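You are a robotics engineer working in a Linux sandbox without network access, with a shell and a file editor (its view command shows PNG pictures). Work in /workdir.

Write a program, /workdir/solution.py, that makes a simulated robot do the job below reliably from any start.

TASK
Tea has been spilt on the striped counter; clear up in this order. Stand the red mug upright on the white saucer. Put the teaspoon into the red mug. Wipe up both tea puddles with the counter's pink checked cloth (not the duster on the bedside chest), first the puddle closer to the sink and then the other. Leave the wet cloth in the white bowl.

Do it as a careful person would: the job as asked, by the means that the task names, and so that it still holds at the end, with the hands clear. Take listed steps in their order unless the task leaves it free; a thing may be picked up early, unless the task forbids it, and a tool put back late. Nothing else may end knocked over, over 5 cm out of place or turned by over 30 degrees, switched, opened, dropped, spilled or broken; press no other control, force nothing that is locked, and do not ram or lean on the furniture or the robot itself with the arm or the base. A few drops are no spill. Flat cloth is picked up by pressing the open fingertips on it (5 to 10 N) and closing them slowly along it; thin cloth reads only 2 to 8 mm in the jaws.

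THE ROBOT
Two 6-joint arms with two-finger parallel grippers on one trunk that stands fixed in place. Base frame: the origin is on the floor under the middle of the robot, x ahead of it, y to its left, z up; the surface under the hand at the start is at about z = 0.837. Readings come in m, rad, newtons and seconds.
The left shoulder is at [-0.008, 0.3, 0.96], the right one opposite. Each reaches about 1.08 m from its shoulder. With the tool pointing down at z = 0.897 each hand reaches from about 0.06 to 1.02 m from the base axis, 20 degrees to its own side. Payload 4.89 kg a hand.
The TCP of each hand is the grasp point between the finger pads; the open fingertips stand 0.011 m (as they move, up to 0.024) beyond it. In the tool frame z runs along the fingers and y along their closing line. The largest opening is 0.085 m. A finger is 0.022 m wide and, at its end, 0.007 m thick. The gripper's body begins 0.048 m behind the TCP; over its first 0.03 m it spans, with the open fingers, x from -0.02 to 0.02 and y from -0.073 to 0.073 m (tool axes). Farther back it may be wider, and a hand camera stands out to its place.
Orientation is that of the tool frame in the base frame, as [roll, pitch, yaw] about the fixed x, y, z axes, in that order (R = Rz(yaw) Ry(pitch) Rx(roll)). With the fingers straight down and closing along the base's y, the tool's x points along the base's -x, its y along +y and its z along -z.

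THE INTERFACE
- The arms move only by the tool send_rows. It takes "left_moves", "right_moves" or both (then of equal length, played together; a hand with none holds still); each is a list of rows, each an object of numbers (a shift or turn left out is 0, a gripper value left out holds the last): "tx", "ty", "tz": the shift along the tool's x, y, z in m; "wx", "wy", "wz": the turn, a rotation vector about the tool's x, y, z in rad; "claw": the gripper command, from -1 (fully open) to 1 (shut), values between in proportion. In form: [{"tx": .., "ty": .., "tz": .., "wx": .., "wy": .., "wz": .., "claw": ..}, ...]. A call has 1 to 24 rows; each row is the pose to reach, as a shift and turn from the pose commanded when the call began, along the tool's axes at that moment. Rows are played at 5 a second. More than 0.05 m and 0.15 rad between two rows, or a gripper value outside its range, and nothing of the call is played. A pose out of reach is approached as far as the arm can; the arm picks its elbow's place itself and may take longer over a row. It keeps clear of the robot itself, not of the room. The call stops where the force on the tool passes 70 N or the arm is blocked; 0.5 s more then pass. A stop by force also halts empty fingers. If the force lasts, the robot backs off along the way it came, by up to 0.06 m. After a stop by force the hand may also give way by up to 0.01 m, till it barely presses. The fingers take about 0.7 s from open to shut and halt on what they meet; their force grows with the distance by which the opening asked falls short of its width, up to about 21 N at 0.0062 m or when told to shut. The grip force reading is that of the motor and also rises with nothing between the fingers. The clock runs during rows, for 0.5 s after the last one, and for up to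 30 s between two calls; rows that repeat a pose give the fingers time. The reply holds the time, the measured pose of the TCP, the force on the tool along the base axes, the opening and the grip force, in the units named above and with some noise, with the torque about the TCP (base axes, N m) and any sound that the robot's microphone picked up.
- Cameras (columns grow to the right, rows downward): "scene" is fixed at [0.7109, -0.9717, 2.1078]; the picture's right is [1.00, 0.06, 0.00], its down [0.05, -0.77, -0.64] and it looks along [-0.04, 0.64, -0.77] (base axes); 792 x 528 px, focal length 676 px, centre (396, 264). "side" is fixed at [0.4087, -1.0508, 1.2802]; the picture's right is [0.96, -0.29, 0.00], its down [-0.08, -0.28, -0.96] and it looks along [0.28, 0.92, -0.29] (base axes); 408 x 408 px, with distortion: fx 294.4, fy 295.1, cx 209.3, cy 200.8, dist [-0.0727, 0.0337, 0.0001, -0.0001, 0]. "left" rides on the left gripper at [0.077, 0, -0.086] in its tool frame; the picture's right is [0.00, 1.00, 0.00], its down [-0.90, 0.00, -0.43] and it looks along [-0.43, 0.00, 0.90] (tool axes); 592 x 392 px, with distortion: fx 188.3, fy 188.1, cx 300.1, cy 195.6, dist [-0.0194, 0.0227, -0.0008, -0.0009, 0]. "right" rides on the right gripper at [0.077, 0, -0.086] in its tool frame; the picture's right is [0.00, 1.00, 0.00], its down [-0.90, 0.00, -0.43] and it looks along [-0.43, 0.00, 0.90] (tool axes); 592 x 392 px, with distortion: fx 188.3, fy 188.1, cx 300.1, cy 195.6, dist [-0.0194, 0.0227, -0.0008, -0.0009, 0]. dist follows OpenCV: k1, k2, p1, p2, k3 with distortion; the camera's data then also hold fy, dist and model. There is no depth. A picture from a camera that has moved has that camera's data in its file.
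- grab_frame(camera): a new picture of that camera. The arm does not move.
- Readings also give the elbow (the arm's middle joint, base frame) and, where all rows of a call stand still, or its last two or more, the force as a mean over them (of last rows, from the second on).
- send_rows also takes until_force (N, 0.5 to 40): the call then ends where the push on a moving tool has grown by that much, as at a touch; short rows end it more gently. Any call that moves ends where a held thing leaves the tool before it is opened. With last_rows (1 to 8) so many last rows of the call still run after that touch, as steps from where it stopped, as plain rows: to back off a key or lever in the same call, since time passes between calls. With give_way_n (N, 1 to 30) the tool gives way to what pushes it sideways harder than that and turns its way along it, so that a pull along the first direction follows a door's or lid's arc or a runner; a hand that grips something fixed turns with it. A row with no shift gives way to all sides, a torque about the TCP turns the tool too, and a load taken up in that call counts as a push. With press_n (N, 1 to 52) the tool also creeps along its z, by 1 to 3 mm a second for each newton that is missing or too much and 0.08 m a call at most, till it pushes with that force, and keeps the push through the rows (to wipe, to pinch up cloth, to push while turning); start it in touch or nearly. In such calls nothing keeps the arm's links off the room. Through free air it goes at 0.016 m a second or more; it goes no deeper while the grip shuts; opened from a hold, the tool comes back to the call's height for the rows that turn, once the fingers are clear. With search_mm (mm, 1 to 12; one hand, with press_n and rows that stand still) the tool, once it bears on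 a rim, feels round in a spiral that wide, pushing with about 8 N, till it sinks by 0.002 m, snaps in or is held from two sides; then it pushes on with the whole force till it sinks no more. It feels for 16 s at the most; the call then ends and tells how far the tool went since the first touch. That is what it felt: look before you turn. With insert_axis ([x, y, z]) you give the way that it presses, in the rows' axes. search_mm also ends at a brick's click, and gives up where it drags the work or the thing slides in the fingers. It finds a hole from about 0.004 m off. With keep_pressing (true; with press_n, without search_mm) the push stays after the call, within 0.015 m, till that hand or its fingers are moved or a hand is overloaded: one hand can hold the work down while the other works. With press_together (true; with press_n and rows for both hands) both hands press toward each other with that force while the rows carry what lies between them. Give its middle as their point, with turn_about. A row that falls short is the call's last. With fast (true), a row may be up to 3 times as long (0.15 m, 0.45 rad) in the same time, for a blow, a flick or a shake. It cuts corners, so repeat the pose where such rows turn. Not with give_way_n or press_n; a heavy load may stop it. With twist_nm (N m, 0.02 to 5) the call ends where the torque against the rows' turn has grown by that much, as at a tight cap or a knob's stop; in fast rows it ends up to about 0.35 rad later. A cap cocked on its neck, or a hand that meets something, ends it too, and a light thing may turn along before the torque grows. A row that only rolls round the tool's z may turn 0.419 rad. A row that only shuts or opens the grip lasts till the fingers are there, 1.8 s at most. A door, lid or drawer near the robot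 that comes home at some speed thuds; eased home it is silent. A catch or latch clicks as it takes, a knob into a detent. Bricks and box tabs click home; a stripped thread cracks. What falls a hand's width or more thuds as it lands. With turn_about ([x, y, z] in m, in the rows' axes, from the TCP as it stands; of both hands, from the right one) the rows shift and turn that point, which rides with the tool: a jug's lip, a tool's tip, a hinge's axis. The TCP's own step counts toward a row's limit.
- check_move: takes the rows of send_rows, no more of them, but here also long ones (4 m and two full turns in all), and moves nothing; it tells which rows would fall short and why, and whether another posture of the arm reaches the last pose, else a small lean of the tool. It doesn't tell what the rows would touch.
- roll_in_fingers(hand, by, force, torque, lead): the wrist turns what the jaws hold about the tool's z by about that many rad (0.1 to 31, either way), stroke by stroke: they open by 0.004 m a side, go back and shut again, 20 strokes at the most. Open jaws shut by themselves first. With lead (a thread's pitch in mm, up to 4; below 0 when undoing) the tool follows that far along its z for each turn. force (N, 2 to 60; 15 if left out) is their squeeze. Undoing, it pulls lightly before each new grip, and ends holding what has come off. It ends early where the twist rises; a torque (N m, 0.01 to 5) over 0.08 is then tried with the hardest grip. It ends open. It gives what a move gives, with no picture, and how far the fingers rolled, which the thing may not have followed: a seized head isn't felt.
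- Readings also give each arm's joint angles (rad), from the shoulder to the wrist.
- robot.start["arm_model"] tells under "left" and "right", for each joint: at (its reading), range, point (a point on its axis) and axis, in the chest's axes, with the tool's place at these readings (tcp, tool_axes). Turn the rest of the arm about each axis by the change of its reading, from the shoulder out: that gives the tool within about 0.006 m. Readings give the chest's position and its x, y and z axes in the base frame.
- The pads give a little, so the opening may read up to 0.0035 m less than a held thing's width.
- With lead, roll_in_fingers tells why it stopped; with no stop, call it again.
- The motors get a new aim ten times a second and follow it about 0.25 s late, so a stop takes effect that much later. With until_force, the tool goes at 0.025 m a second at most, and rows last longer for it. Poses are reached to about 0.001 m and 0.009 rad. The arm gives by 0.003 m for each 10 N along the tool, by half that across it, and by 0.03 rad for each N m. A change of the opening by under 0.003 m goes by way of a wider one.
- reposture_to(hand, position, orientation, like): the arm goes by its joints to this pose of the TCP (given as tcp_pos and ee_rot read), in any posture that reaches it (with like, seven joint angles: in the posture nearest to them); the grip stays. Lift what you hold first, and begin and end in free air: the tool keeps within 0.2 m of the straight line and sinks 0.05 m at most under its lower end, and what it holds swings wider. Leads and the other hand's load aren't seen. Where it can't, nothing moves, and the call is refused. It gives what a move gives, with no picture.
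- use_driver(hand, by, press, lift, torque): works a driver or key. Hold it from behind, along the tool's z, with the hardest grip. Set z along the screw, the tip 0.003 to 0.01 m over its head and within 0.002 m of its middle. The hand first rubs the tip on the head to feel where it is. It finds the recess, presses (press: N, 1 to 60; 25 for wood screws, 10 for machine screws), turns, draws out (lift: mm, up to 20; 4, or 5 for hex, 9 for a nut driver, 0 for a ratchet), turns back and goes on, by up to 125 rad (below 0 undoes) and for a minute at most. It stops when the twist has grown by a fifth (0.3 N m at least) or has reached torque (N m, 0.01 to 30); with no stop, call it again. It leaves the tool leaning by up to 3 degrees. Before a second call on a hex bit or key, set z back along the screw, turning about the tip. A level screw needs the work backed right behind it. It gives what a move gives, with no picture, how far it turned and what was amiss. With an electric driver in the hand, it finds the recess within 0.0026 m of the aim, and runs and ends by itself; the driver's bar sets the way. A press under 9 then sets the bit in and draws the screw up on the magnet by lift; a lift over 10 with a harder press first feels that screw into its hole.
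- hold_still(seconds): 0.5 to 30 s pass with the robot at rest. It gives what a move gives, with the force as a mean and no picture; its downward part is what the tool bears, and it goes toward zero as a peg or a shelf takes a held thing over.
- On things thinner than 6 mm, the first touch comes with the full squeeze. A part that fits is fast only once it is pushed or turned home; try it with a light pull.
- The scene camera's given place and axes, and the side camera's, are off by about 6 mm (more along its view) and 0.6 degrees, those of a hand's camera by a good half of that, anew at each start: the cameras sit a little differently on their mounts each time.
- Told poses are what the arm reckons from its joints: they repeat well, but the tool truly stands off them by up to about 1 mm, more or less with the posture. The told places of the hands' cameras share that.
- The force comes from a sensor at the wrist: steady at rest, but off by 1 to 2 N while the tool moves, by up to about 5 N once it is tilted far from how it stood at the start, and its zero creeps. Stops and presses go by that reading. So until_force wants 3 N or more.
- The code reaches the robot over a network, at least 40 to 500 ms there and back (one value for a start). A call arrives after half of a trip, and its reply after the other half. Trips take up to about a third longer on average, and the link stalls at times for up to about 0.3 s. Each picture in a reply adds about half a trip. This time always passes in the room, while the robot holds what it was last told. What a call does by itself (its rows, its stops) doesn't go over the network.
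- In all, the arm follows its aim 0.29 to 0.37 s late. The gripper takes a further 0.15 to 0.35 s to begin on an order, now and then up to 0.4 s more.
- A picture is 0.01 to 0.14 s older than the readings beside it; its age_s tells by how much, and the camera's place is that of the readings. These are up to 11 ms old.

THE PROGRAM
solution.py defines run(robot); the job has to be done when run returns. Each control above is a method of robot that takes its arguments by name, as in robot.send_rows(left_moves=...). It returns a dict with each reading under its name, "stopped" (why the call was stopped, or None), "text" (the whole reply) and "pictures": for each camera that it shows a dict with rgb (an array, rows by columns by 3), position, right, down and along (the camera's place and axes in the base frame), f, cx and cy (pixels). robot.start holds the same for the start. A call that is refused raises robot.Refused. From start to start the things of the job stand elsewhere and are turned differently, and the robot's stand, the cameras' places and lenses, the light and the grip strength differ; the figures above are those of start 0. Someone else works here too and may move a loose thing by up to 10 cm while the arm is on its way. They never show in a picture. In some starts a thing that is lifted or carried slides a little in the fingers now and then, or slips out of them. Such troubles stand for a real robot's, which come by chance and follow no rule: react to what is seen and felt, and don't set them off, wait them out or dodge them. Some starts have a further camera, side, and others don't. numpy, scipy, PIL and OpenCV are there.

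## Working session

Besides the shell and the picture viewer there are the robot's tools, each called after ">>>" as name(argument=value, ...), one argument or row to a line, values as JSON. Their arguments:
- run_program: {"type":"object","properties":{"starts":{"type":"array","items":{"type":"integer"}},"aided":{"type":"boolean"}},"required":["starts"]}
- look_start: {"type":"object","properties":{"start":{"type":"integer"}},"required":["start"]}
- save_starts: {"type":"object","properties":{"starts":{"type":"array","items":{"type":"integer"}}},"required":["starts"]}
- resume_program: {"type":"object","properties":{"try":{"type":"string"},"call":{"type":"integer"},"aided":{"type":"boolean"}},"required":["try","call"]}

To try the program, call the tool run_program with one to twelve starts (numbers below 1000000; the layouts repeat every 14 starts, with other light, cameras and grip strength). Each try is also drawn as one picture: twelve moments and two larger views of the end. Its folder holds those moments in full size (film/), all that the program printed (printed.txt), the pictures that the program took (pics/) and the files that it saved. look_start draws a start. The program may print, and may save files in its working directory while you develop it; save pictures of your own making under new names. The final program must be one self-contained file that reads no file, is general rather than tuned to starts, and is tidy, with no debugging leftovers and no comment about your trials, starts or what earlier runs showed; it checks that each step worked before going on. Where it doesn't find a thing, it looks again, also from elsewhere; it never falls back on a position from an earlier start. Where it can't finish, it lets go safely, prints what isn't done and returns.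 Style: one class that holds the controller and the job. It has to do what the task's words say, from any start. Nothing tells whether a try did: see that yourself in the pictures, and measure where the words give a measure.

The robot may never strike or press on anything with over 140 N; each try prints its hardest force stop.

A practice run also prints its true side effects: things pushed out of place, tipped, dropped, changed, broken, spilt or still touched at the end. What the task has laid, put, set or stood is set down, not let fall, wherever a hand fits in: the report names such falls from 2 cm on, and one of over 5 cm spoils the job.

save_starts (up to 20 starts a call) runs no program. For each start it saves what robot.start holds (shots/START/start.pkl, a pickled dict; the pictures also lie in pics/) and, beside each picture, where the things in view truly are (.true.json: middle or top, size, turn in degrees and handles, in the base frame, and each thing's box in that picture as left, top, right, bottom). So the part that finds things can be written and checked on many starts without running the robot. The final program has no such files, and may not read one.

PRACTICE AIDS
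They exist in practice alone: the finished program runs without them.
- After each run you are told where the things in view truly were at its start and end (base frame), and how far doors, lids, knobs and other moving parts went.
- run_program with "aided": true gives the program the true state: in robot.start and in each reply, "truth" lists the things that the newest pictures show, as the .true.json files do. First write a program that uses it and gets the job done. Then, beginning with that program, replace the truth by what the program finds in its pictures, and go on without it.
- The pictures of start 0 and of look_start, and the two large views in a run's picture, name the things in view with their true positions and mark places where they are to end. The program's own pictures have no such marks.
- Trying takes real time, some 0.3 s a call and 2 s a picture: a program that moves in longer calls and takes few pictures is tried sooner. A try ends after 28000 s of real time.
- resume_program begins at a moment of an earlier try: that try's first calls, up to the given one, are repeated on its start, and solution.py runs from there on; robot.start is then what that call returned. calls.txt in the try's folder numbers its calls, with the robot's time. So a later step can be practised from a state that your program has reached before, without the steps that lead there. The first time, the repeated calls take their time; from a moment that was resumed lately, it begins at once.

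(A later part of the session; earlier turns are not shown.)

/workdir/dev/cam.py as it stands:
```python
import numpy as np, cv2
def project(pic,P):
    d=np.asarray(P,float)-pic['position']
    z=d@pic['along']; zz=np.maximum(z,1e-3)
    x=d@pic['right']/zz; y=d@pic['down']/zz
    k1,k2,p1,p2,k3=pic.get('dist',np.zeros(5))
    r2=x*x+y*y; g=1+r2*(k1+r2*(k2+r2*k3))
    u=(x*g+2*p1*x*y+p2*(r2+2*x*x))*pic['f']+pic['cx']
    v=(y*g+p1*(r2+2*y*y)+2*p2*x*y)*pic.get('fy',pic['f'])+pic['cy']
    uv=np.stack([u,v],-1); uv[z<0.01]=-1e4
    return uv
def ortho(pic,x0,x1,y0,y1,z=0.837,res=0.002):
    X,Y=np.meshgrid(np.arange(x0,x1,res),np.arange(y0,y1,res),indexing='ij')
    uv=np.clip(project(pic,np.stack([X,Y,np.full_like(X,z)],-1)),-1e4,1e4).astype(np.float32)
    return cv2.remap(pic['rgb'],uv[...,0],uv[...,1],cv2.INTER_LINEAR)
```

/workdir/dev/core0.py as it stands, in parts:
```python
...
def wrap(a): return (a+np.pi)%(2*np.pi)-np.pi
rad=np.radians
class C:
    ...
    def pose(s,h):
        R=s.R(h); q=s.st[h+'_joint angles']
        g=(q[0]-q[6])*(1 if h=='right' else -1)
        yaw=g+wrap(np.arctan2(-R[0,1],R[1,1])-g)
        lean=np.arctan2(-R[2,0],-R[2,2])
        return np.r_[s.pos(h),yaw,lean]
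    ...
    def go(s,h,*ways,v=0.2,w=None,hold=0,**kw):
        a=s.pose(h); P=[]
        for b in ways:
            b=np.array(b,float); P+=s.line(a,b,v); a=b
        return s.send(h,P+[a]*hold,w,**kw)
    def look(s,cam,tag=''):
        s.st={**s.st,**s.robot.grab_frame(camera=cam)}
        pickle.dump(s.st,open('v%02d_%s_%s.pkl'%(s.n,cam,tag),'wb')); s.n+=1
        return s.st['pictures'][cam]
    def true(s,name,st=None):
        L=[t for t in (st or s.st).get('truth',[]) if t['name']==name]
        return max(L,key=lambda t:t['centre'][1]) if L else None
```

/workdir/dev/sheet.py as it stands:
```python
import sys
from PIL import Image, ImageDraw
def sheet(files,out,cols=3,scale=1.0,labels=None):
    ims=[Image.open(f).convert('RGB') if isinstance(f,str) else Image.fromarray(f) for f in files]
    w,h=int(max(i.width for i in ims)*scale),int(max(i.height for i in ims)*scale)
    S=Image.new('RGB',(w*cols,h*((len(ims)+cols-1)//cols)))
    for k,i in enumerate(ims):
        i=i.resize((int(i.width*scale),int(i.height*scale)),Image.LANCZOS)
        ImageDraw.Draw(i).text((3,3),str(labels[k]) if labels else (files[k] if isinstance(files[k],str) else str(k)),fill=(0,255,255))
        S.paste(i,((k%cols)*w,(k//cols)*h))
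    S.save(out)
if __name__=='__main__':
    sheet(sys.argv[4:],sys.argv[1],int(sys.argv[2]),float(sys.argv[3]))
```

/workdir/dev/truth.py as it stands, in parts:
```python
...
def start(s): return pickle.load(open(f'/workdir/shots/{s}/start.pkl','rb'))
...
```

```bash
cd /workdir; ls runs; ls runs/004*/pics;  cut -c1-330 runs/004*/printed.txt
```

```text
002_start0
003_start0
004_start0
035_right.json
035_right.png
038_right.json
038_right.png
039_left.json
039_left.png
042_right.json
042_right.png
043_left.json
043_left.png
046_right.json
046_right.png
047_left.json
047_left.png
048_scene.json
048_scene.png
050_left.json
050_left.png
053_left.json
053_left.png
054_scene.json
054_scene.png
056_left.json
056_left.png
44.1 right [ 0.6002 -0.4501  1.1993 -0.0044 -0.103 ] F [-0.1, -1.1, 0.1] T [0.14, 0.0, -0.04] open 0.0851 0.1 {} None [] 18.9s
46.7 left [ 0.6078  0.0898  0.8849 -0.0016 -0.002 ] F [0.1, 0.0, -0.2] T [-0.02, -0.01, 0.04] open 0.02 18.6 {} None [] 28.0s
48.8 left [ 0.6077  0.0904  0.8702 -0.0006  0.002 ] F [0.1, 0.3, 1.7] T [-0.08, 0.0, 0.04] open 0.02 19.6 {'until_force': 4} stopped in row 6 (left hand): the force on the tool changed by as much as was asked; the commanded pose now lies on the row's line, as far along as the tool got [] 24.7s
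{'name': 'checked cloth', 'centre': [0.627, 0.092, 0.854], 'corners': [[0.695, 0.045, 0.847], [0.676, 0.144, 0.851], [0.572, 0.13, 0.845], [0.559, 0.064, 0.856]], 'top_z': 0.883, 'own_corners': [[0.571, 0.058, 0.848], [0.558, 0.109, 0.85], [0.561, 0.118, 0.857], [0.559, 0.064, 0.856]], 'lies_open': 0.12}
52.6 left [ 0.6086 -0.0391  0.8686  0.0016  0.002 ] F [-0.6, 3.7, 7.4] T [-0.06, -0.02, 0.05] open 0.02 19.7 {'press_n': 8} None [] 34.2s
{'name': 'checked cloth', 'centre': [0.627, -0.035, 0.854], 'corners': [[0.702, -0.072, 0.845], [0.668, 0.021, 0.852], [0.562, -0.012, 0.856], [0.559, -0.065, 0.855]], 'top_z': 0.882, 'own_corners': [[0.571, -0.071, 0.847], [0.559, -0.021, 0.849], [0.562, -0.012, 0.856], [0.559, -0.065, 0.855]], 'lies_open': 0.12}
57.6 left [ 0.6088 -0.2183  0.8685  0.0036  0.005 ] F [0.2, 3.5, 7.0] T [0.0, 0.01, 0.05] open 0.02 19.6 {'press_n': 8} None [] 36.9s
{'name': 'checked cloth', 'centre': [0.628, -0.214, 0.853], 'corners': [[0.703, -0.249, 0.845], [0.667, -0.157, 0.852], [0.563, -0.191, 0.856], [0.56, -0.244, 0.854]], 'top_z': 0.882, 'own_corners': [[0.571, -0.25, 0.846], [0.56, -0.2, 0.849], [0.563, -0.191, 0.856], [0.56, -0.244, 0.854]], 'lies_open': 0.12}
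63.9 left [ 0.3929  0.3581  0.9661  0.0056 -0.002 ] F [-0.1, 0.1, -0.9] T [-0.04, -0.02, 0.03] open 0.02 19.3 {} None [] 43.8s
{'name': 'checked cloth', 'centre': [0.41, 0.361, 0.945], 'corners': [[0.477, 0.319, 0.924], [0.45, 0.415, 0.93], [0.354, 0.394, 0.937], [0.345, 0.331, 0.951]], 'top_z': 0.979, 'own_corners': [[0.352, 0.33, 0.934], [0.343, 0.376, 0.945], [0.346, 0.385, 0.952], [0.345, 0.331, 0.951]], 'lies_open': 0.11}
70.0 left [ 0.3933  0.3601  0.8855 -0.0036 -0.004 ] F [0.4, 0.1, 1.3] T [-0.01, 0.0, 0.03] open 0.02 18.8 {'until_force': 4} None [] 44.1s
{'name': 'checked cloth', 'centre': [0.411, 0.362, 0.874], 'corners': [[0.452, 0.407, 0.885], [0.358, 0.392, 0.882], [0.354, 0.332, 0.887], [0.462, 0.319, 0.895]], 'top_z': 0.903, 'own_corners': [[0.365, 0.326, 0.873], [0.355, 0.385, 0.878], [0.358, 0.392, 0.882], [0.354, 0.332, 0.887]], 'lies_open': 0.1}
73.5 left [ 0.3921  0.3607  1.005  -0.0036 -0.002 ] F [-0.3, -0.3, -0.7] T [0.06, -0.05, -0.01] open 0.0599 0.0 {} None [] 16.8s
{'name': 'checked cloth', 'centre': [0.412, 0.362, 0.875], 'corners': [[0.462, 0.319, 0.895], [0.446, 0.412, 0.883], [0.357, 0.393, 0.886], [0.372, 0.312, 0.881]], 'top_z': 0.904, 'own_corners': [[0.364, 0.325, 0.874], [0.354, 0.386, 0.881], [0.357, 0.393, 0.886], [0.352, 0.331, 0.892]], 'lies_open': 0.11}
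76.2 left [ 0.5002  0.3599  1.0506 -0.0036  0.002 ] F [-0.1, 0.0, 0.0] T [0.0, -0.02, 0.01] open 0.0599 0.1 {} None [] 2.5s
78.2 left [ 0.5002  0.36    1.0998  0.0036 -0.    ] F [-0.4, -0.1, -0.5] T [0.03, -0.04, -0.01] open 0.0599 0.0 {} None [] 2.2s
```

```bash
cd /workdir; python3 dev/sheet.py dev/a.png 3 1 runs/004_start0/pics/{035_right,038_right,039_left,042_right,043_left,046_right,047_left,050_left,056_left}.png
```

```text
(no output)
```

View /workdir/dev/a.png

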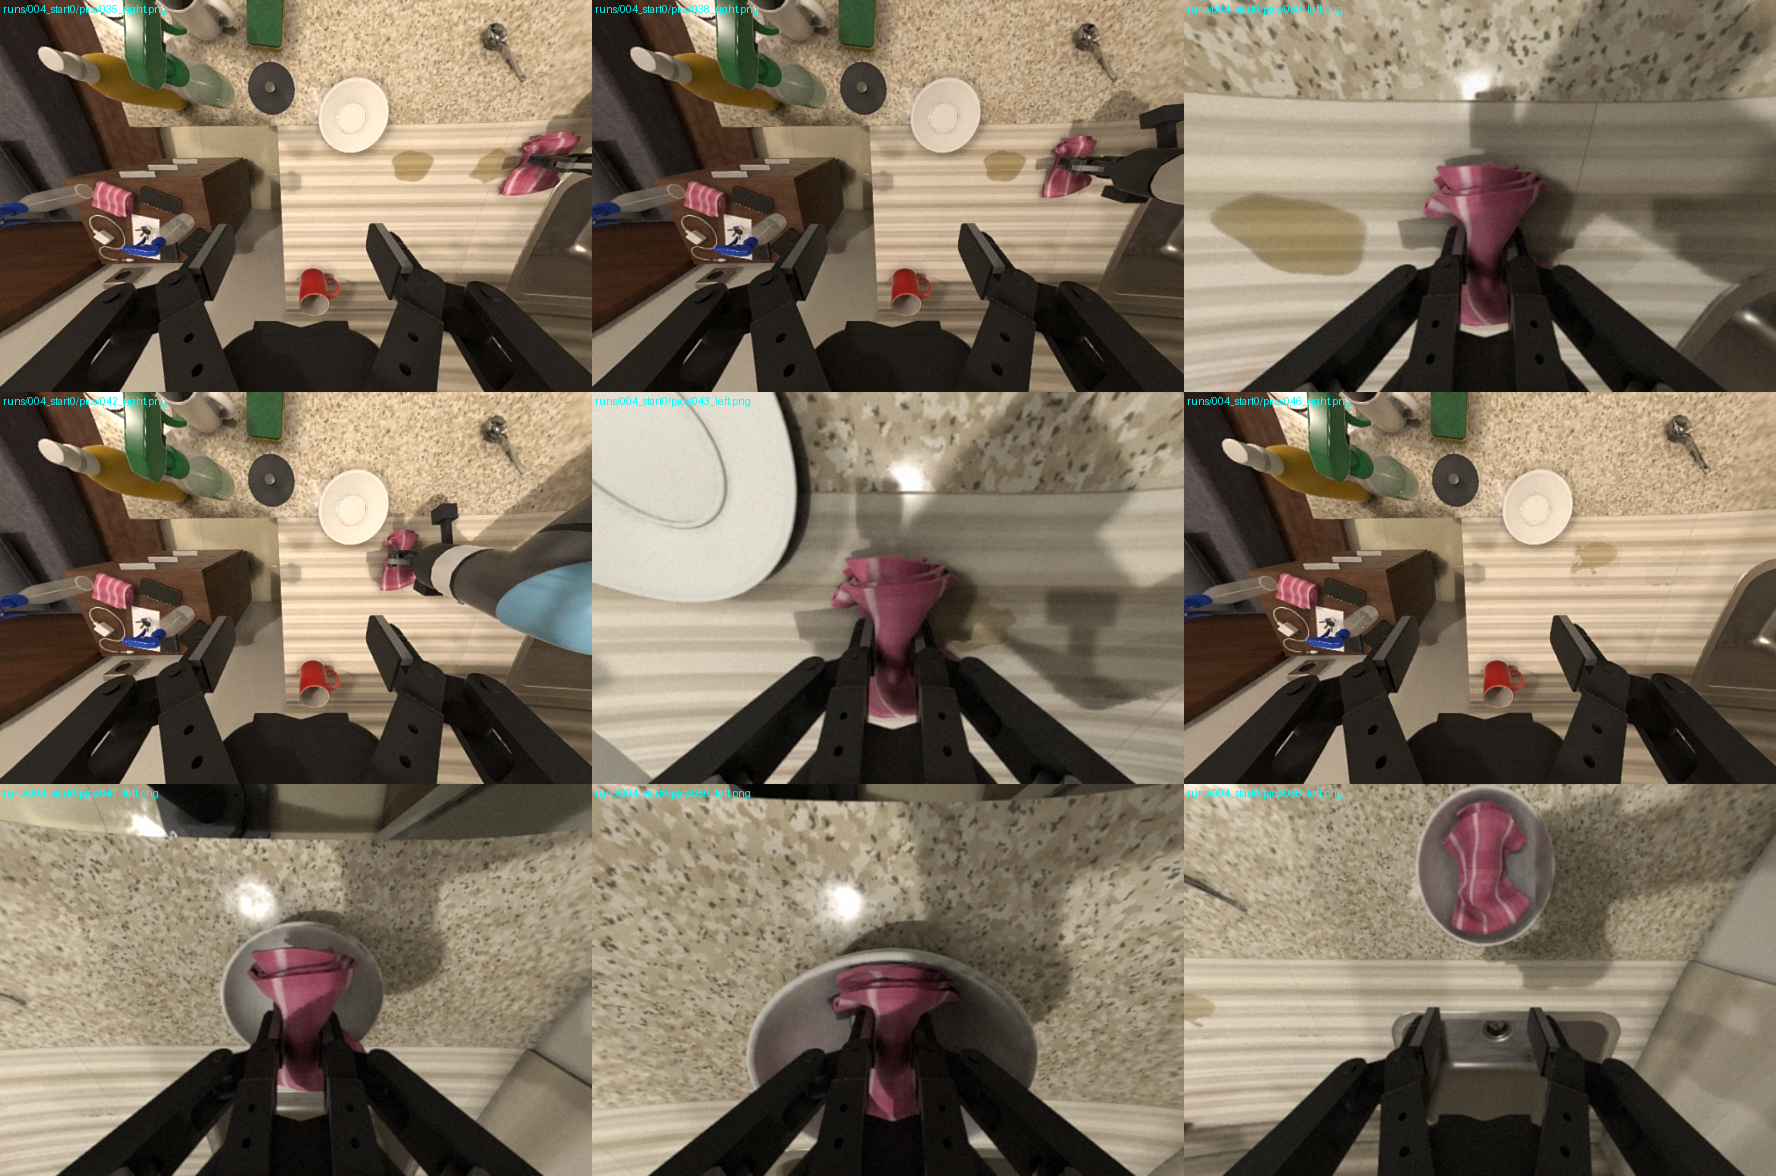

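```bash
cd /workdir; sed -n 22,40p runs/004_start0/calls.txt; head -3 runs/004_start0/calls.txt; cat > dev/p2.py <<'E'
def run(robot):
    c=C(robot)
    z=c.pose('left')[2]
    c.go('left',[0.607,-0.09,z,0,0],v=0.07,press_n=8)
    c.look('right'); 
    for dx in (0,0,0.03,-0.03):
        z=c.pose('left')[2]
        c.go('left',[0.607+dx,-0.13,z,0,0],[0.607+dx,-0.21,z,0,0],[0.607+dx,-0.09,z,0,0],v=0.08,press_n=8)
        c.look('right')
    c.look('left')
E
cat dev/core0.py dev/p2.py > solution.py
```

```text
22 38.7 s grab_frame
23 41.8 s send_rows
24 44.1 s send_rows
25 46.7 s send_rows
26 48.8 s send_rows
27 49.2 s grab_frame
28 52.6 s send_rows
29 53.0 s grab_frame
30 53.6 s grab_frame
31 57.6 s send_rows
32 58.0 s grab_frame
33 58.5 s grab_frame
34 63.9 s send_rows
35 64.3 s grab_frame
36 64.8 s grab_frame
37 65.4 s grab_frame
38 70.0 s send_rows
39 70.4 s grab_frame
40 73.5 s send_rows
1 2.5 s send_rows
2 2.9 s grab_frame
3 5.3 s send_rows
```

>>> resume_program(
  try="004_start0",
  call=31,
  aided=true,
)

```text
start 0: the program ran to its end; ended at 82 s after 11 calls; force stops 0; side effects: cloth is still touched; picture: runs/005_start0/film.png
truly, at the start (base frame, m): mug middle [0.958, -0.401, 0.884], turned 109.0 degrees; saucer middle [0.513, -0.337, 0.847], turned 176.0 degrees; teaspoon middle [0.408, -0.045, 0.844], turned -129.0 degrees; checked cloth middle [0.612, 0.313, 0.847], its own corners [[0.541, 0.263, 0.848], [0.537, 0.345, 0.842], [0.537, 0.347, 0.855], [0.534, 0.28, 0.852]], 19% lying open; cereal bowl middle [0.41, 0.36, 0.871], turned 35.0 degrees; cleaner spray head middle [0.442, -0.615, 0.953], turned -20.0 degrees; cleaner spray trigger middle [0.42, -0.607, 1.014], turned to -0.0 degrees (shut 0.0,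 open 22.0); nozzle cap middle [0.465, -0.722, 1.031], turned -110.0 degrees; cleaner spray bottle middle [0.46, -0.622, 0.921], turned -20.0 degrees; sink plug middle [0.455, -0.512, 0.851], turned -90.0 degrees; sponge middle [0.34, -0.512, 0.853]; washing-up liquid middle [0.465, -0.722, 0.935], turned -110.0 degrees; mug middle [0.338, -0.615, 0.884], turned 70.0 degrees
truly, at the end (base frame, m): mug middle [0.958, -0.401, 0.884], turned 109.0 degrees; saucer middle [0.513, -0.337, 0.847], turned 176.0 degrees; teaspoon middle [0.408, -0.045, 0.844], turned -129.0 degrees; checked cloth middle [0.596, -0.091, 0.853], its own corners [[0.541, -0.122, 0.848], [0.527, -0.071, 0.848], [0.53, -0.062, 0.855], [0.528, -0.116, 0.855]], 12% lying open; cereal bowl middle [0.41, 0.36, 0.871], turned 35.0 degrees; cleaner spray head middle [0.442, -0.615, 0.953], turned -20.0 degrees; cleaner spray trigger middle [0.42, -0.607, 1.014], turned to -0.0 degrees (shut 0.0, open 22.0); nozzle cap middle [0.465, -0.722, 1.031], turned -110.0 degrees; cleaner spray bottle middle [0.46, -0.622, 0.921], turned -20.0 degrees; sink plug middle [0.455, -0.512, 0.851], turned -90.0 degrees; washing-up liquid middle [0.465, -0.722, 0.935], turned -110.0 degrees; sponge middle [0.34, -0.512, 0.853]
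truly, parts that move: cleaner spray trigger turns from 0 (shut) to 22 (open) degrees: -0 at the start, -0 to -0 on the way, -0 at the end; tap nozzle turns from 0 (shut) to 28 (open) degrees: -0 at the start, -0 to -0 on the way, -0 at the end; tap lever turns from 0 (shut) to 90 (open) degrees: 0 at the start, 0 to 0 on the way, 0 at the end
60.7 left [ 0.6065 -0.0933  0.8681  0.0036  0.    ] F [0.1, -3.9, 8.3] T [-0.12, 0.02, 0.03] open 0.02 20.0 {'press_n': 8} None [] 31.9s
65.5 left [ 0.6066 -0.09    0.8684 -0.0056  0.002 ] F [0.3, -3.6, 7.3] T [-0.1, 0.0, 0.04] open 0.02 19.1 {'press_n': 8} None [] 50.0s
70.3 left [ 0.6075 -0.0894  0.8681  0.0066 -0.003 ] F [0.5, -3.9, 8.0] T [-0.08, 0.01, 0.03] open 0.02 19.3 {'press_n': 8} None [] 63.2s
75.3 left [ 0.6372 -0.0907  0.868  -0.0016 -0.002 ] F [-0.4, -3.9, 7.8] T [-0.06, -0.02, 0.03] open 0.02 19.1 {'press_n': 8} None [] 62.3s
80.5 left [ 0.5769 -0.089   0.8683 -0.0006 -0.    ] F [-0.7, -3.2, 6.3] T [-0.11, -0.08, 0.02] open 0.02 20.3 {'press_n': 8} None [] 74.6s
```

```bash
cd /workdir; cat > dev/t1.py <<'E'
import pickle,sys,glob; sys.path.insert(0,'dev')
from cam import *; from sheet import sheet
L=[]
for f in ['runs/004_start0/v00_right_.pkl','runs/004_start0/v05_right_.pkl']+sorted(glob.glob('runs/005_start0/*.pkl')):
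    p=list(pickle.load(open(f,'rb'))['pictures'].values())[0]
    L.append(ortho(p,0.5,0.75,-0.3,0.1,res=0.001))
sheet(L,'dev/a.png',4)
E
python3 dev/t1.py
```

```text
(no output)
```

View /workdir/dev/a.png

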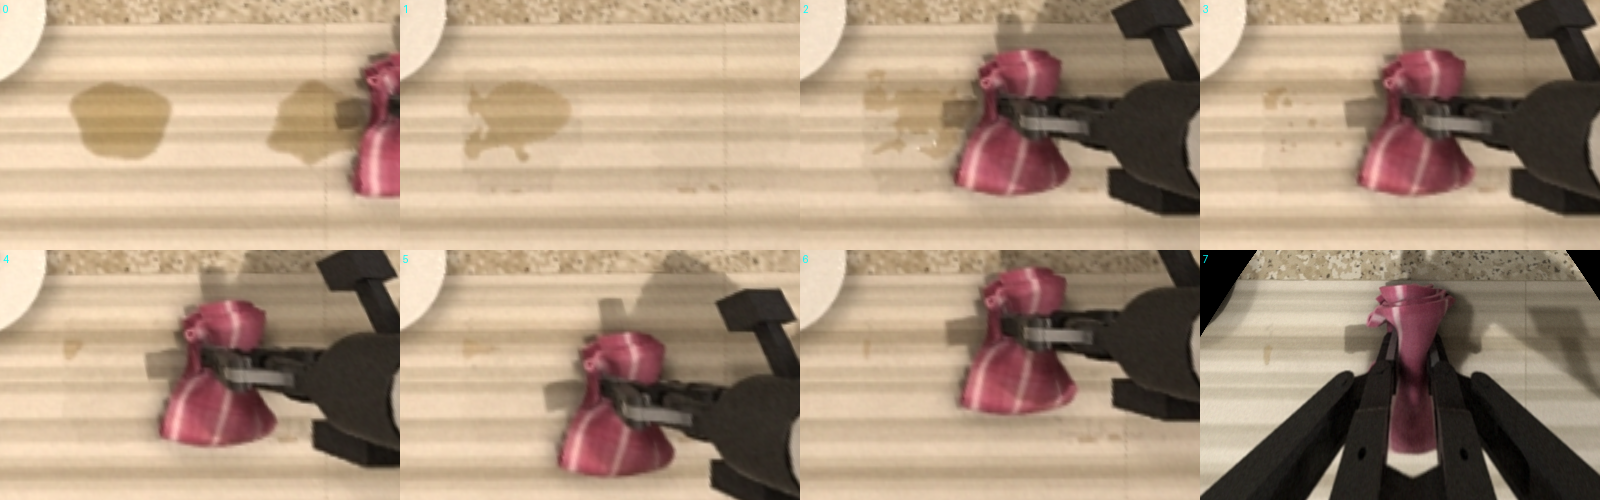

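```bash
cd /workdir; cat > dev/t1.py <<'E'
import pickle,sys,glob; sys.path.insert(0,'dev')
from cam import *; from sheet import sheet; from truth import *
L=[]
for s,cam,h in ((0,'side','right'),(4,'side','right'),(8,'side','right'),(5,'side','right')):
    d=start(s); p=d['pictures'][cam]; t=np.array(d[h+'_tcp_pos'])
    v=t-p['position']; print(np.degrees(np.arctan2(v[0],v[1])))
    Zs,Xs=np.meshgrid(np.arange(0.36,-0.04,-0.0005),np.arange(-0.2,0.12,0.0005),indexing='ij')
    uv=project(p,t+np.stack([Xs,0*Xs,Zs],-1)).astype(np.float32)
    o=cv2.remap(p['rgb'],uv[...,0],uv[...,1],cv2.INTER_CUBIC); o=(255*(o/255)**0.6).astype(np.uint8)
    for x in np.arange(-0.2,0.12,0.02):
        for z in np.arange(-0.04,0.36,0.02): cv2.circle(o,(int(round((x+.2)/.0005)),int(round((0.36-z)/.0005))),2,(255,0,0) if abs(x)<1e-6 or abs(round(z,3)*10%1)<1e-6 else (0,255,0),-1)
    L.append(o)
sheet(L[:3],'dev/a.png',3)
def ray(p,u,v):
    d=p['along']+p['right']*(u-p['cx'])/p['f']+p['down']*(v-p['cy'])/p['f']; return p['position'],d/np.linalg.norm(d)
R=[ray(start(1)['pictures']['scene'],602,329),ray(start(10)['pictures']['scene'],1353-792,755-528),ray(start(11)['pictures']['scene'],506,1337-1056)]
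A=sum(np.eye(3)-np.outer(d,d) for o,d in R); b=sum((np.eye(3)-np.outer(d,d))@o for o,d in R); print(np.linalg.solve(A,b))
E
python3 dev/t1.py
```

```text
14.301916250727189
12.393909201089619
3.2086608060215016
17.454432189881025
[ 0.83095281 -0.42390718  1.49753709]
```

View /workdir/dev/a.png

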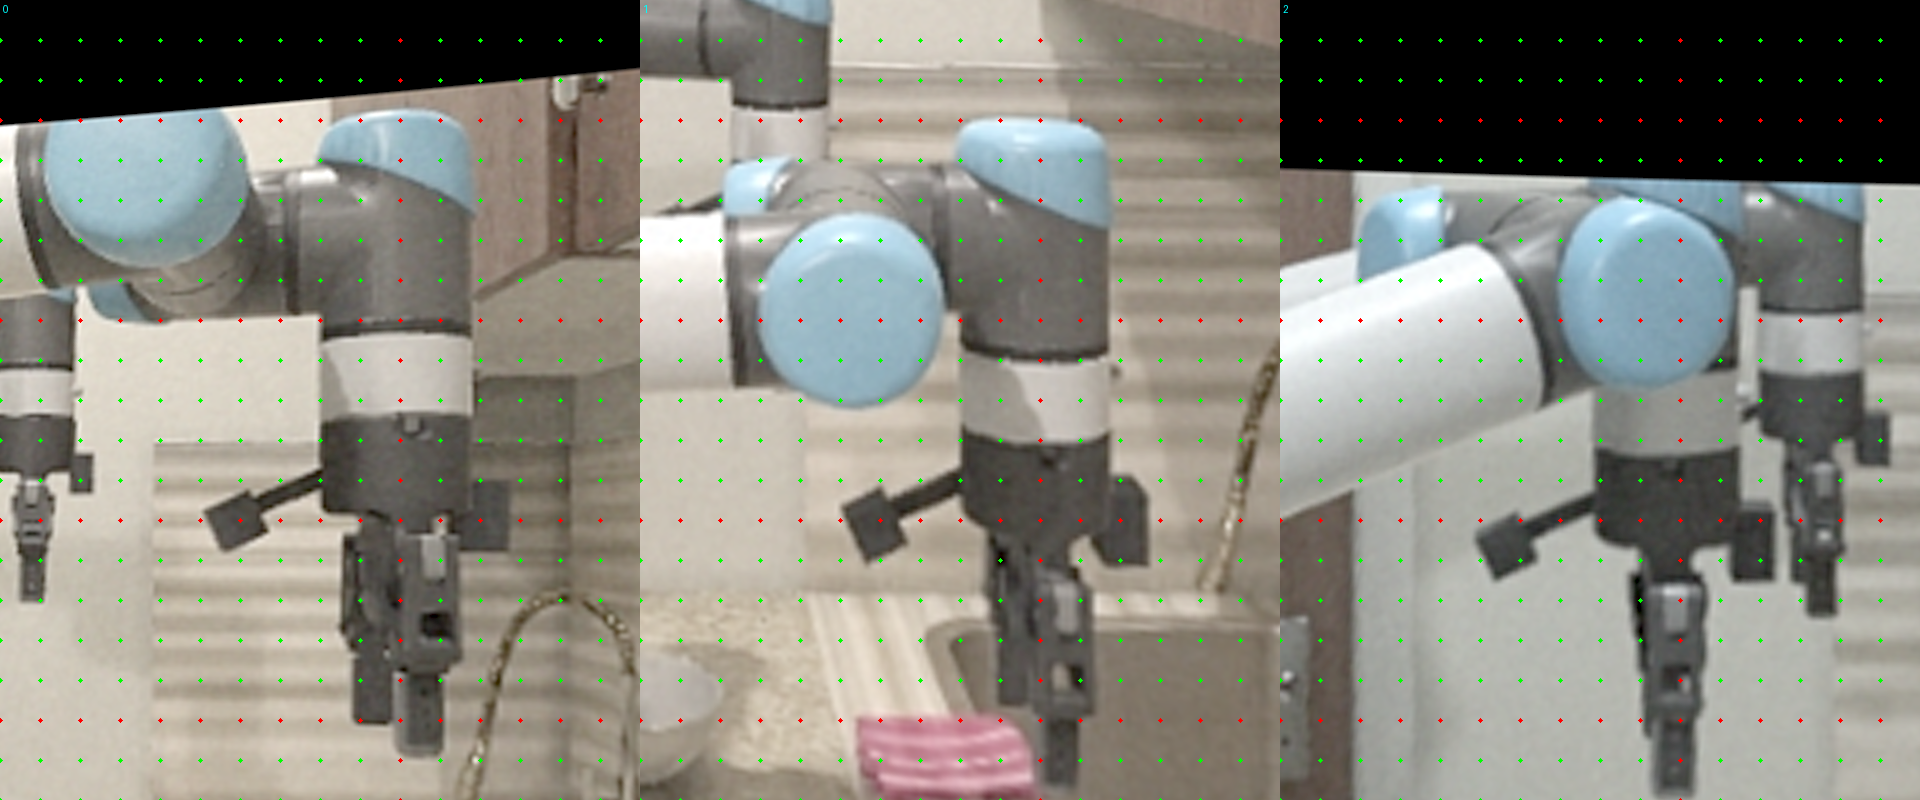

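```bash
cd /workdir; cat > dev/p3.py <<'E'
def run(robot):
    c=C(robot); c.log=lambda *a:None
    T={}
    def look(h,tag):
        c.look(h,tag)
        for n in ('mug','saucer','teaspoon','cereal bowl','checked cloth'):
            t=c.true(n)
            if t and (n!='mug' or t['centre'][0]>0.5):
                if n in T and T[n]['centre']!=t['centre']: print('moved',n,tag,T[n]['centre'],t['centre'])
                T[n]=t
    go=lambda h,*w,**k:c.go(h,*w,v=0.24,**k)
    go('left',[0.58,0.36,1.2,0,0.4]); look('left','far')
    go('left',[0.52,0.36,1.22,0,-0.05]); look('left','near')
    go('right',[0.56,-0.47,1.22,0,0]); look('right','near1')
    go('right',[0.52,-0.27,1.22,0,-0.1]); look('right','near2')
    go('right',[0.64,-0.22,1.2,0,0.45]); look('right','far')
    m=T['mug']; a=rad(m['yaw']); M=np.array(m['centre'][:2])-0.018*np.array([np.cos(a),np.sin(a)])
    d=M-[0.06,-0.42]; az=np.arctan2(d[1],d[0]); u=d/np.linalg.norm(d); v=np.array([-u[1],u[0]])
    lean=float(np.clip((np.linalg.norm(d)-0.84)*4.2,0,0.8))
    go('right',[*(M-0.07*u),1.06,az,lean*0.7]); look('right','mug')
    go('right',[*(M+0.04*v),0.98,az,lean],w=0.04); look('right','mughover')
    S=np.array(T['saucer']['centre'][:2])
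    go('right',[*(M-0.07*u),1.06,az,lean*0.7],[S[0]+0.07,S[1],1.05,0,-0.15],w=0.085); look('right','saucer')
    go('right',[0.53,0.03,1.08,0,-0.25]); look('right','spoonfar')
    t=T['teaspoon']; P=np.array(t['centre'][:2]); yaw=np.clip(wrap(rad(t['yaw'])+np.pi-0.6),-2.7,2.7)+0.6
    u=np.array([np.cos(yaw),np.sin(yaw)])
    go('right',[*(P+0.05*u),1.0,yaw,-0.1]); look('right','spoon')
    go('right',[*(P+0.04*u),0.90,yaw,-0.3],w=0.035); look('right','spoonhover')
    go('right',[*(P+0.04*u),1.05,yaw,0],[0.56,-0.4,1.2,0,0],w=0.085)
    B=np.array(T['cereal bowl']['centre'][:2]); K=np.array(T['checked cloth']['centre'][:2])
    go('left',[B[0]+0.07,B[1],1.05,0,-0.15]); look('left','bowl')
    go('left',[K[0]+0.03,K[1]-0.37,1.05,0,0]); look('left','puddles')
E
cat dev/core0.py dev/p3.py > solution.py
```

```text
(no output)
```

>>> run_program(
  starts=[1,2,3,4,5,6,7,8],
  aided=true,
)

```text
start 1: the program ran to its end; ended at 33 s after 27 calls; force stops 0; side effects: none; picture: runs/006_start1/film.png
truly, at the start (base frame, m): mug middle [0.888, -0.375, 0.884], turned -30.0 degrees; saucer middle [0.386, -0.202, 0.847], turned -175.0 degrees; teaspoon middle [0.436, 0.106, 0.844], turned -162.0 degrees; checked cloth middle [0.662, 0.363, 0.847], its own corners [[0.591, 0.313, 0.848], [0.587, 0.395, 0.842], [0.587, 0.397, 0.855], [0.584, 0.33, 0.852]], 19% lying open; cereal bowl middle [0.409, 0.402, 0.871], turned 105.0 degrees; cleaner spray trigger middle [0.47, -0.56, 1.014], turned to -0.0 degrees (shut 0.0, open 22.0); cleaner spray head middle [0.492, -0.568, 0.953], turned -20.0 degrees; sink plug middle [0.505, -0.465, 0.851], turned -90.0 degrees; sponge middle [0.39, -0.465, 0.853]; cleaner spray bottle middle [0.51,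 -0.575, 0.921], turned -20.0 degrees; nozzle cap middle [0.515, -0.675, 1.031], turned -110.0 degrees; mug middle [0.388, -0.567, 0.884], turned 70.0 degrees
truly, at the end (base frame, m): mug middle [0.888, -0.375, 0.884], turned -30.0 degrees; saucer middle [0.386, -0.202, 0.847], turned -175.0 degrees; teaspoon middle [0.436, 0.106, 0.844], turned -162.0 degrees; checked cloth middle [0.662, 0.363, 0.847], its own corners [[0.591, 0.313, 0.848], [0.587, 0.395, 0.842], [0.587, 0.397, 0.855], [0.584, 0.33, 0.852]], 19% lying open; cereal bowl middle [0.409, 0.402, 0.871], turned 105.0 degrees; cleaner spray head middle [0.492, -0.568, 0.953], turned -20.0 degrees; cleaner spray trigger middle [0.47, -0.56, 1.014], turned to -0.0 degrees (shut 0.0, open 22.0); nozzle cap middle [0.515, -0.675, 1.031], turned -110.0 degrees; cleaner spray bottle middle [0.51, -0.575, 0.921], turned -20.0 degrees; sink plug middle [0.505, -0.465, 0.851], turned -90.0 degrees; sponge middle [0.39, -0.465, 0.853]; washing-up liquid middle [0.515, -0.675, 0.935], turned -110.0 degrees; mug middle [0.388, -0.567, 0.884], turned 70.0 degrees; top counter drawer middle [0.537, -0.164, 0.685], slid to 0.0 (shut 0.0, open 0.38)
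truly, parts that move: cleaner spray trigger turns from 0 (shut) to 22 (open) degrees: -0 at the start, -0 to -0 on the way, -0 at the end; tap nozzle turns from 0 (shut) to 28 (open) degrees: -0 at the start, -0 to -0 on the way, -0 at the end; top counter drawer slides from 0 (shut) to 380 (open) mm: 0 at the start, 0 to 0 on the way, 0 at the end

start 2: the program ran to its end; ended at 34 s after 27 calls; force stops 0; side effects: none; picture: runs/006_start2/film.png
truly, at the start (base frame, m): mug middle [0.818, -0.064, 0.884], turned -91.0 degrees; saucer middle [0.442, -0.17, 0.847], turned -176.0 degrees; teaspoon middle [0.515, 0.246, 0.844], turned 65.0 degrees; checked cloth middle [0.662, 0.413, 0.847], its own corners [[0.591, 0.363, 0.848], [0.587, 0.445, 0.842], [0.587, 0.447, 0.855], [0.584, 0.38, 0.852]], 19% lying open; cereal bowl middle [0.481, 0.43, 0.871], turned -165.0 degrees; cleaner spray trigger middle [0.47, -0.518, 1.014], turned to -0.0 degrees (shut 0.0, open 22.0); cleaner spray head middle [0.492, -0.526, 0.953], turned -20.0 degrees
truly, at the end (base frame, m): mug middle [0.818, -0.064, 0.884], turned -91.0 degrees; saucer middle [0.442, -0.17, 0.847], turned -176.0 degrees; teaspoon middle [0.515, 0.246, 0.844], turned 65.0 degrees; checked cloth middle [0.662, 0.413, 0.847], its own corners [[0.591, 0.363, 0.848], [0.587, 0.445, 0.842], [0.587, 0.447, 0.855], [0.584, 0.38, 0.852]], 19% lying open; cereal bowl middle [0.481, 0.43, 0.871], turned -165.0 degrees; cleaner spray head middle [0.492, -0.526, 0.953], turned -20.0 degrees; cleaner spray trigger middle [0.47, -0.518, 1.014], turned to -0.0 degrees (shut 0.0, open 22.0); nozzle cap middle [0.515, -0.632, 1.031], turned -110.0 degrees; cleaner spray bottle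 middle [0.51, -0.532, 0.921], turned -20.0 degrees; sink plug middle [0.505, -0.422, 0.851], turned -90.0 degrees; washing-up liquid middle [0.515, -0.632, 0.935], turned -110.0 degrees; sponge middle [0.39, -0.422, 0.853]; mug middle [0.388, -0.524, 0.884], turned 70.0 degrees; top counter drawer middle [0.537, -0.114, 0.685], slid to 0.0 (shut 0.0, open 0.38); tumbler middle [0.39, -0.639, 0.883], turned -90.0 degrees
truly, parts that move: cleaner spray trigger turns from 0 (shut) to 22 (open) degrees: -0 at the start, -0 to -0 on the way, -0 at the end; tap nozzle turns from 0 (shut) to 28 (open) degrees: -0 at the start, -0 to -0 on the way, -0 at the end; top counter drawer slides from 0 (shut) to 380 (open) mm: 0 at the start, 0 to 0 on the way, 0 at the end

start 3: the program ran to its end; ended at 46 s after 29 calls; force stops 0; side effects: none; picture: runs/006_start3/film.png
truly, at the start (base frame, m): mug middle [1.028, -0.17, 0.884], turned 171.0 degrees; saucer middle [0.453, -0.128, 0.847], turned 138.0 degrees; teaspoon middle [0.45, 0.139, 0.844], turned -9.0 degrees; checked cloth middle [0.712, 0.413, 0.847], its own corners [[0.641, 0.363, 0.848], [0.637, 0.445, 0.842], [0.637, 0.447, 0.855], [0.634, 0.38, 0.852]], 19% lying open; cereal bowl middle [0.482, 0.453, 0.871], turned -131.0 degrees; cleaner spray trigger middle [0.52, -0.528, 1.014], turned to -0.0 degrees (shut 0.0, open 22.0); cleaner spray head middle [0.542, -0.536, 0.953], turned -20.0 degrees; nozzle cap middle [0.565, -0.643, 1.031], turned -110.0 degrees; mug middle [0.438, -0.536, 0.884], turned 70.0 degrees; washing-up liquid middle [0.565, -0.643, 0.935], turned -110.0 degrees; tumbler middle [0.44, -0.65, 0.883], turned -90.0 degrees; cleaner spray bottle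 middle [0.56, -0.543, 0.921], turned -20.0 degrees; sponge middle [0.44, -0.433, 0.853]
truly, at the end (base frame, m): mug middle [1.028, -0.17, 0.884], turned 171.0 degrees; saucer middle [0.453, -0.128, 0.847], turned 138.0 degrees; teaspoon middle [0.45, 0.139, 0.844], turned -9.0 degrees; checked cloth middle [0.712, 0.413, 0.847], its own corners [[0.641, 0.363, 0.848], [0.637, 0.445, 0.842], [0.637, 0.447, 0.855], [0.634, 0.38, 0.852]], 19% lying open; cereal bowl middle [0.482, 0.453, 0.871], turned -131.0 degrees; cleaner spray head middle [0.542, -0.536, 0.953], turned -20.0 degrees; cleaner spray trigger middle [0.52, -0.528, 1.014], turned to -0.0 degrees (shut 0.0, open 22.0); nozzle cap middle [0.565, -0.643, 1.031], turned -110.0 degrees; cleaner spray bottle middle [0.56, -0.543, 0.921], turned -20.0 degrees; sink plug middle [0.555, -0.433, 0.851], turned -90.0 degrees; sponge middle [0.44, -0.433, 0.853]; washing-up liquid middle [0.565, -0.643, 0.935], turned -110.0 degrees; mug middle [0.438, -0.536, 0.884], turned 70.0 degrees; tumbler middle [0.44, -0.65, 0.883], turned -90.0 degrees
truly, parts that move: cleaner spray trigger turns from 0 (shut) to 22 (open) degrees: -0 at the start, -0 to -0 on the way, -0 at the end; top counter drawer slides from 0 (shut) to 380 (open) mm: 0 at the start, 0 to 0 on the way, 0 at the end; tap nozzle turns from 0 (shut) to 28 (open) degrees: -0 at the start, -0 to -0 on the way, -0 at the end

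start 4: the program ran to its end; ended at 31 s after 27 calls; force stops 0; side effects: none; picture: runs/006_start4/film.png
truly, at the start (base frame, m): mug middle [0.982, -0.269, 0.884], turned 77.0 degrees; saucer middle [0.452, -0.204, 0.847], turned -10.0 degrees; teaspoon middle [0.339, 0.049, 0.844], turned 149.0 degrees; checked cloth middle [0.612, 0.313, 0.847], its own corners [[0.541, 0.263, 0.848], [0.537, 0.345, 0.842], [0.537, 0.347, 0.855], [0.534, 0.28, 0.852]], 19% lying open; cereal bowl middle [0.346, 0.319, 0.871], turned -154.0 degrees; cleaner spray head middle [0.442, -0.593, 0.953], turned -20.0 degrees; cleaner spray trigger middle [0.42, -0.585, 1.014], turned to -0.0 degrees (shut 0.0, open 22.0); sink plug middle [0.455, -0.489, 0.851], turned -90.0 degrees; cleaner spray bottle middle [0.46, -0.599, 0.921], turned -20.0 degrees; sponge middle [0.34, -0.489, 0.853]; nozzle cap middle [0.465, -0.699, 1.031], turned -110.0 degrees
truly, at the end (base frame, m): mug middle [0.982, -0.269, 0.884], turned 77.0 degrees; saucer middle [0.452, -0.204, 0.847], turned -10.0 degrees; teaspoon middle [0.339, 0.049, 0.844], turned 149.0 degrees; checked cloth middle [0.612, 0.313, 0.847], its own corners [[0.541, 0.263, 0.848], [0.537, 0.345, 0.842], [0.537, 0.347, 0.855], [0.534, 0.28, 0.852]], 19% lying open; cereal bowl middle [0.346, 0.319, 0.871], turned -154.0 degrees; cleaner spray head middle [0.442, -0.593, 0.953], turned -20.0 degrees; cleaner spray trigger middle [0.42, -0.585, 1.014], turned to -0.0 degrees (shut 0.0, open 22.0); nozzle cap middle [0.465, -0.699, 1.031], turned -110.0 degrees; cleaner spray bottle middle [0.46, -0.599, 0.921], turned -20.0 degrees; sink plug middle [0.455, -0.489, 0.851], turned -90.0 degrees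; sponge middle [0.34, -0.489, 0.853]; washing-up liquid middle [0.465, -0.699, 0.935], turned -110.0 degrees; top counter drawer middle [0.487, -0.214, 0.685], slid to 0.0 (shut 0.0, open 0.38); mug middle [0.338, -0.592, 0.884], turned 70.0 degrees
truly, parts that move: cleaner spray trigger turns from 0 (shut) to 22 (open) degrees: -0 at the start, -0 to -0 on the way, -0 at the end; tap nozzle turns from 0 (shut) to 28 (open) degrees: -0 at the start, -0 to -0 on the way, -0 at the end; tap hose turns from 0 (shut) to 22 (open) degrees: -0 at the start, -0 to -0 on the way, -0 at the end; top counter drawer slides from 0 (shut) to 380 (open) mm: 0 at the start, 0 to 0 on the way, 0 at the end

start 5: the program ran to its end; ended at 33 s after 27 calls; force stops 0; side effects: none; picture: runs/006_start5/film.png
truly, at the start (base frame, m): mug middle [0.865, -0.213, 0.884], turned -11.0 degrees; saucer middle [0.484, -0.306, 0.847], turned 136.0 degrees; teaspoon middle [0.516, -0.035, 0.844], turned 80.0 degrees; checked cloth middle [0.662, 0.313, 0.847], its own corners [[0.591, 0.263, 0.848], [0.587, 0.345, 0.842], [0.587, 0.347, 0.855], [0.584, 0.28, 0.852]], 19% lying open; cereal bowl middle [0.449, 0.356, 0.871], turned 17.0 degrees; cleaner spray trigger middle [0.47, -0.625, 1.014], turned to -0.0 degrees (shut 0.0, open 22.0); cleaner spray head middle [0.492, -0.633, 0.953], turned -20.0 degrees; sink plug middle [0.505, -0.529, 0.851], turned -90.0 degrees; sponge middle [0.39, -0.529, 0.853]
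truly, at the end (base frame, m): mug middle [0.865, -0.213, 0.884], turned -11.0 degrees; saucer middle [0.484, -0.306, 0.847], turned 136.0 degrees; teaspoon middle [0.516, -0.035, 0.844], turned 80.0 degrees; checked cloth middle [0.662, 0.313, 0.847], its own corners [[0.591, 0.263, 0.848], [0.587, 0.345, 0.842], [0.587, 0.347, 0.855], [0.584, 0.28, 0.852]], 19% lying open; cereal bowl middle [0.449, 0.356, 0.871], turned 17.0 degrees; cleaner spray head middle [0.492, -0.633, 0.953], turned -20.0 degrees; cleaner spray trigger middle [0.47, -0.625, 1.014], turned to -0.0 degrees (shut 0.0, open 22.0); nozzle cap middle [0.515, -0.739, 1.031], turned -110.0 degrees; cleaner spray bottle middle [0.51, -0.639, 0.921], turned -20.0 degrees; sink plug middle [0.505, -0.529, 0.851], turned -90.0 degrees; sponge middle [0.39, -0.529, 0.853]; top counter drawer middle [0.537, -0.214, 0.685], slid to 0.0 (shut 0.0, open 0.38); mug middle [0.388, -0.632, 0.884], turned 70.0 degrees; washing-up liquid middle [0.515, -0.739, 0.935], turned -110.0 degrees
truly, parts that move: cleaner spray trigger turns from 0 (shut) to 22 (open) degrees: -0 at the start, -0 to -0 on the way, -0 at the end; tap nozzle turns from 0 (shut) to 28 (open) degrees: -0 at the start, -0 to -0 on the way, -0 at the end; top counter drawer slides from 0 (shut) to 380 (open) mm: 0 at the start, 0 to 0 on the way, 0 at the end; middle counter drawer slides from 0 (shut) to 380 (open) mm: 0 at the start, 0 to 0 on the way, 0 at the end

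start 6: the program ran to its end; ended at 40 s after 27 calls; force stops 0; side effects: none; picture: runs/006_start6/film.png
truly, at the start (base frame, m): mug middle [0.838, -0.072, 0.884], turned 52.0 degrees; saucer middle [0.472, -0.368, 0.847], turned -164.0 degrees; teaspoon middle [0.533, -0.094, 0.844], turned 74.0 degrees; checked cloth middle [0.662, 0.313, 0.847], its own corners [[0.591, 0.263, 0.848], [0.587, 0.345, 0.842], [0.587, 0.347, 0.855], [0.584, 0.28, 0.852]], 19% lying open; cereal bowl middle [0.423, 0.374, 0.871], turned -43.0 degrees; cleaner spray trigger middle [0.47, -0.624, 1.014], turned to -0.0 degrees (shut 0.0, open 22.0); cleaner spray head middle [0.492, -0.632, 0.953], turned -20.0 degrees
truly, at the end (base frame, m): mug middle [0.838, -0.072, 0.884], turned 52.0 degrees; saucer middle [0.472, -0.368, 0.847], turned -164.0 degrees; teaspoon middle [0.533, -0.094, 0.844], turned 74.0 degrees; checked cloth middle [0.662, 0.313, 0.847], its own corners [[0.591, 0.263, 0.848], [0.587, 0.345, 0.842], [0.587, 0.347, 0.855], [0.584, 0.28, 0.852]], 19% lying open; cereal bowl middle [0.423, 0.374, 0.871], turned -43.0 degrees; cleaner spray head middle [0.492, -0.632, 0.953], turned -20.0 degrees; cleaner spray trigger middle [0.47, -0.624, 1.014], turned to -0.0 degrees (shut 0.0, open 22.0); nozzle cap middle [0.515, -0.738, 1.031], turned -110.0 degrees; cleaner spray bottle middle [0.51, -0.638, 0.921], turned -20.0 degrees; sink plug middle [0.505, -0.528, 0.851], turned -90.0 degrees; sponge middle [0.39, -0.528, 0.853]; top counter drawer middle [0.537, -0.214, 0.685], slid to 0.0 (shut 0.0, open 0.38); mug middle [0.388, -0.631, 0.884], turned 70.0 degrees; washing-up liquid middle [0.515, -0.738, 0.935], turned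 -110.0 degrees
truly, parts that move: cleaner spray trigger turns from 0 (shut) to 22 (open) degrees: -0 at the start, -0 to -0 on the way, -0 at the end; tap nozzle turns from 0 (shut) to 28 (open) degrees: -0 at the start, -0 to -0 on the way, -0 at the end; top counter drawer slides from 0 (shut) to 380 (open) mm: 0 at the start, 0 to 0 on the way, 0 at the end; middle counter drawer slides from 0 (shut) to 380 (open) mm: 0 at the start, 0 to 0 on the way, 0 at the end

start 7: the program ran to its end; ended at 33 s after 27 calls; force stops 0; side effects: none; picture: runs/006_start7/film.png
truly, at the start (base frame, m): mug middle [0.939, -0.411, 0.884], turned -155.0 degrees; saucer middle [0.577, -0.296, 0.847], turned -142.0 degrees; teaspoon middle [0.441, 0.057, 0.844], turned -156.0 degrees; checked cloth middle [0.662, 0.363, 0.847], its own corners [[0.591, 0.313, 0.848], [0.587, 0.395, 0.842], [0.587, 0.397, 0.855], [0.584, 0.33, 0.852]], 19% lying open; cereal bowl middle [0.38, 0.259, 0.871], turned 98.0 degrees; cleaner spray trigger middle [0.47, -0.572, 1.014], turned to -0.0 degrees (shut 0.0, open 22.0); cleaner spray head middle [0.492, -0.58, 0.953], turned -20.0 degrees
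truly, at the end (base frame, m): mug middle [0.939, -0.411, 0.884], turned -155.0 degrees; saucer middle [0.577, -0.296, 0.847], turned -142.0 degrees; teaspoon middle [0.441, 0.057, 0.844], turned -156.0 degrees; checked cloth middle [0.662, 0.363, 0.847], its own corners [[0.591, 0.313, 0.848], [0.587, 0.395, 0.842], [0.587, 0.397, 0.855], [0.584, 0.33, 0.852]], 19% lying open; cereal bowl middle [0.38, 0.259, 0.871], turned 98.0 degrees; cleaner spray head middle [0.492, -0.58, 0.953], turned -20.0 degrees; cleaner spray trigger middle [0.47, -0.572, 1.014], turned to -0.0 degrees (shut 0.0, open 22.0); nozzle cap middle [0.515, -0.686, 1.031], turned -110.0 degrees; cleaner spray bottle middle [0.51, -0.586, 0.921], turned -20.0 degrees; sink plug middle [0.505, -0.476, 0.851], turned -90.0 degrees; sponge middle [0.39, -0.476, 0.853]; washing-up liquid middle [0.515, -0.686, 0.935], turned -110.0 degrees; mug middle [0.388, -0.579, 0.884], turned 70.0 degrees; top counter drawer middle [0.537, -0.164, 0.685], slid to 0.0 (shut 0.0, open 0.38)
truly, parts that move: cleaner spray trigger turns from 0 (shut) to 22 (open) degrees: -0 at the start, -0 to -0 on the way, -0 at the end; tap nozzle turns from 0 (shut) to 28 (open) degrees: -0 at the start, -0 to -0 on the way, -0 at the end; top counter drawer slides from 0 (shut) to 380 (open) mm: 0 at the start, 0 to 0 on the way, 0 at the end

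start 8: the program ran to its end; ended at 41 s after 27 calls; force stops 0; side effects: none; picture: runs/006_start8/film.png
truly, at the start (base frame, m): mug middle [0.963, -0.126, 0.884], turned -30.0 degrees; saucer middle [0.459, -0.297, 0.847], turned -150.0 degrees; teaspoon middle [0.389, 0.054, 0.844], turned -123.0 degrees; checked cloth middle [0.662, 0.413, 0.847], its own corners [[0.591, 0.363, 0.848], [0.587, 0.445, 0.842], [0.587, 0.447, 0.855], [0.584, 0.38, 0.852]], 19% lying open; cereal bowl middle [0.476, 0.44, 0.871], turned 62.0 degrees
truly, at the end (base frame, m): mug middle [0.963, -0.126, 0.884], turned -30.0 degrees; saucer middle [0.459, -0.297, 0.847], turned -150.0 degrees; teaspoon middle [0.389, 0.054, 0.844], turned -123.0 degrees; checked cloth middle [0.662, 0.413, 0.847], its own corners [[0.591, 0.363, 0.848], [0.587, 0.445, 0.842], [0.587, 0.447, 0.855], [0.584, 0.38, 0.852]], 19% lying open; cereal bowl middle [0.476, 0.44, 0.871], turned 62.0 degrees; cleaner spray head middle [0.515, -0.578, 0.953], turned -20.0 degrees; cleaner spray trigger middle [0.493, -0.57, 1.014], turned to -0.0 degrees (shut 0.0, open 22.0); nozzle cap middle [0.538, -0.685, 1.031], turned -110.0 degrees; cleaner spray bottle middle [0.533, -0.585, 0.921], turned -20.0 degrees; sink plug middle [0.528, -0.475, 0.851], turned -90.0 degrees; sponge middle [0.413, -0.475, 0.853]; washing-up liquid middle [0.538, -0.685, 0.935], turned -110.0 degrees; mug middle [0.41, -0.578, 0.884], turned 70.0 degrees; top counter drawer middle [0.537, -0.114, 0.685], slid to 0.0 (shut 0.0, open 0.38)
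truly, parts that move: tap nozzle turns from 0 (shut) to 28 (open) degrees: -0 at the start, -0 to -0 on the way, -0 at the end; cleaner spray trigger turns from 0 (shut) to 22 (open) degrees: -0 at the start, -0 to -0 on the way, -0 at the end; top counter drawer slides from 0 (shut) to 380 (open) mm: 0 at the start, 0 to 0 on the way, 0 at the end
```

```bash
cd /workdir; ls runs
```

```text
002_start0
003_start0
004_start0
005_start0
006_start1
006_start2
006_start3
006_start4
006_start5
006_start6
006_start7
006_start8
```

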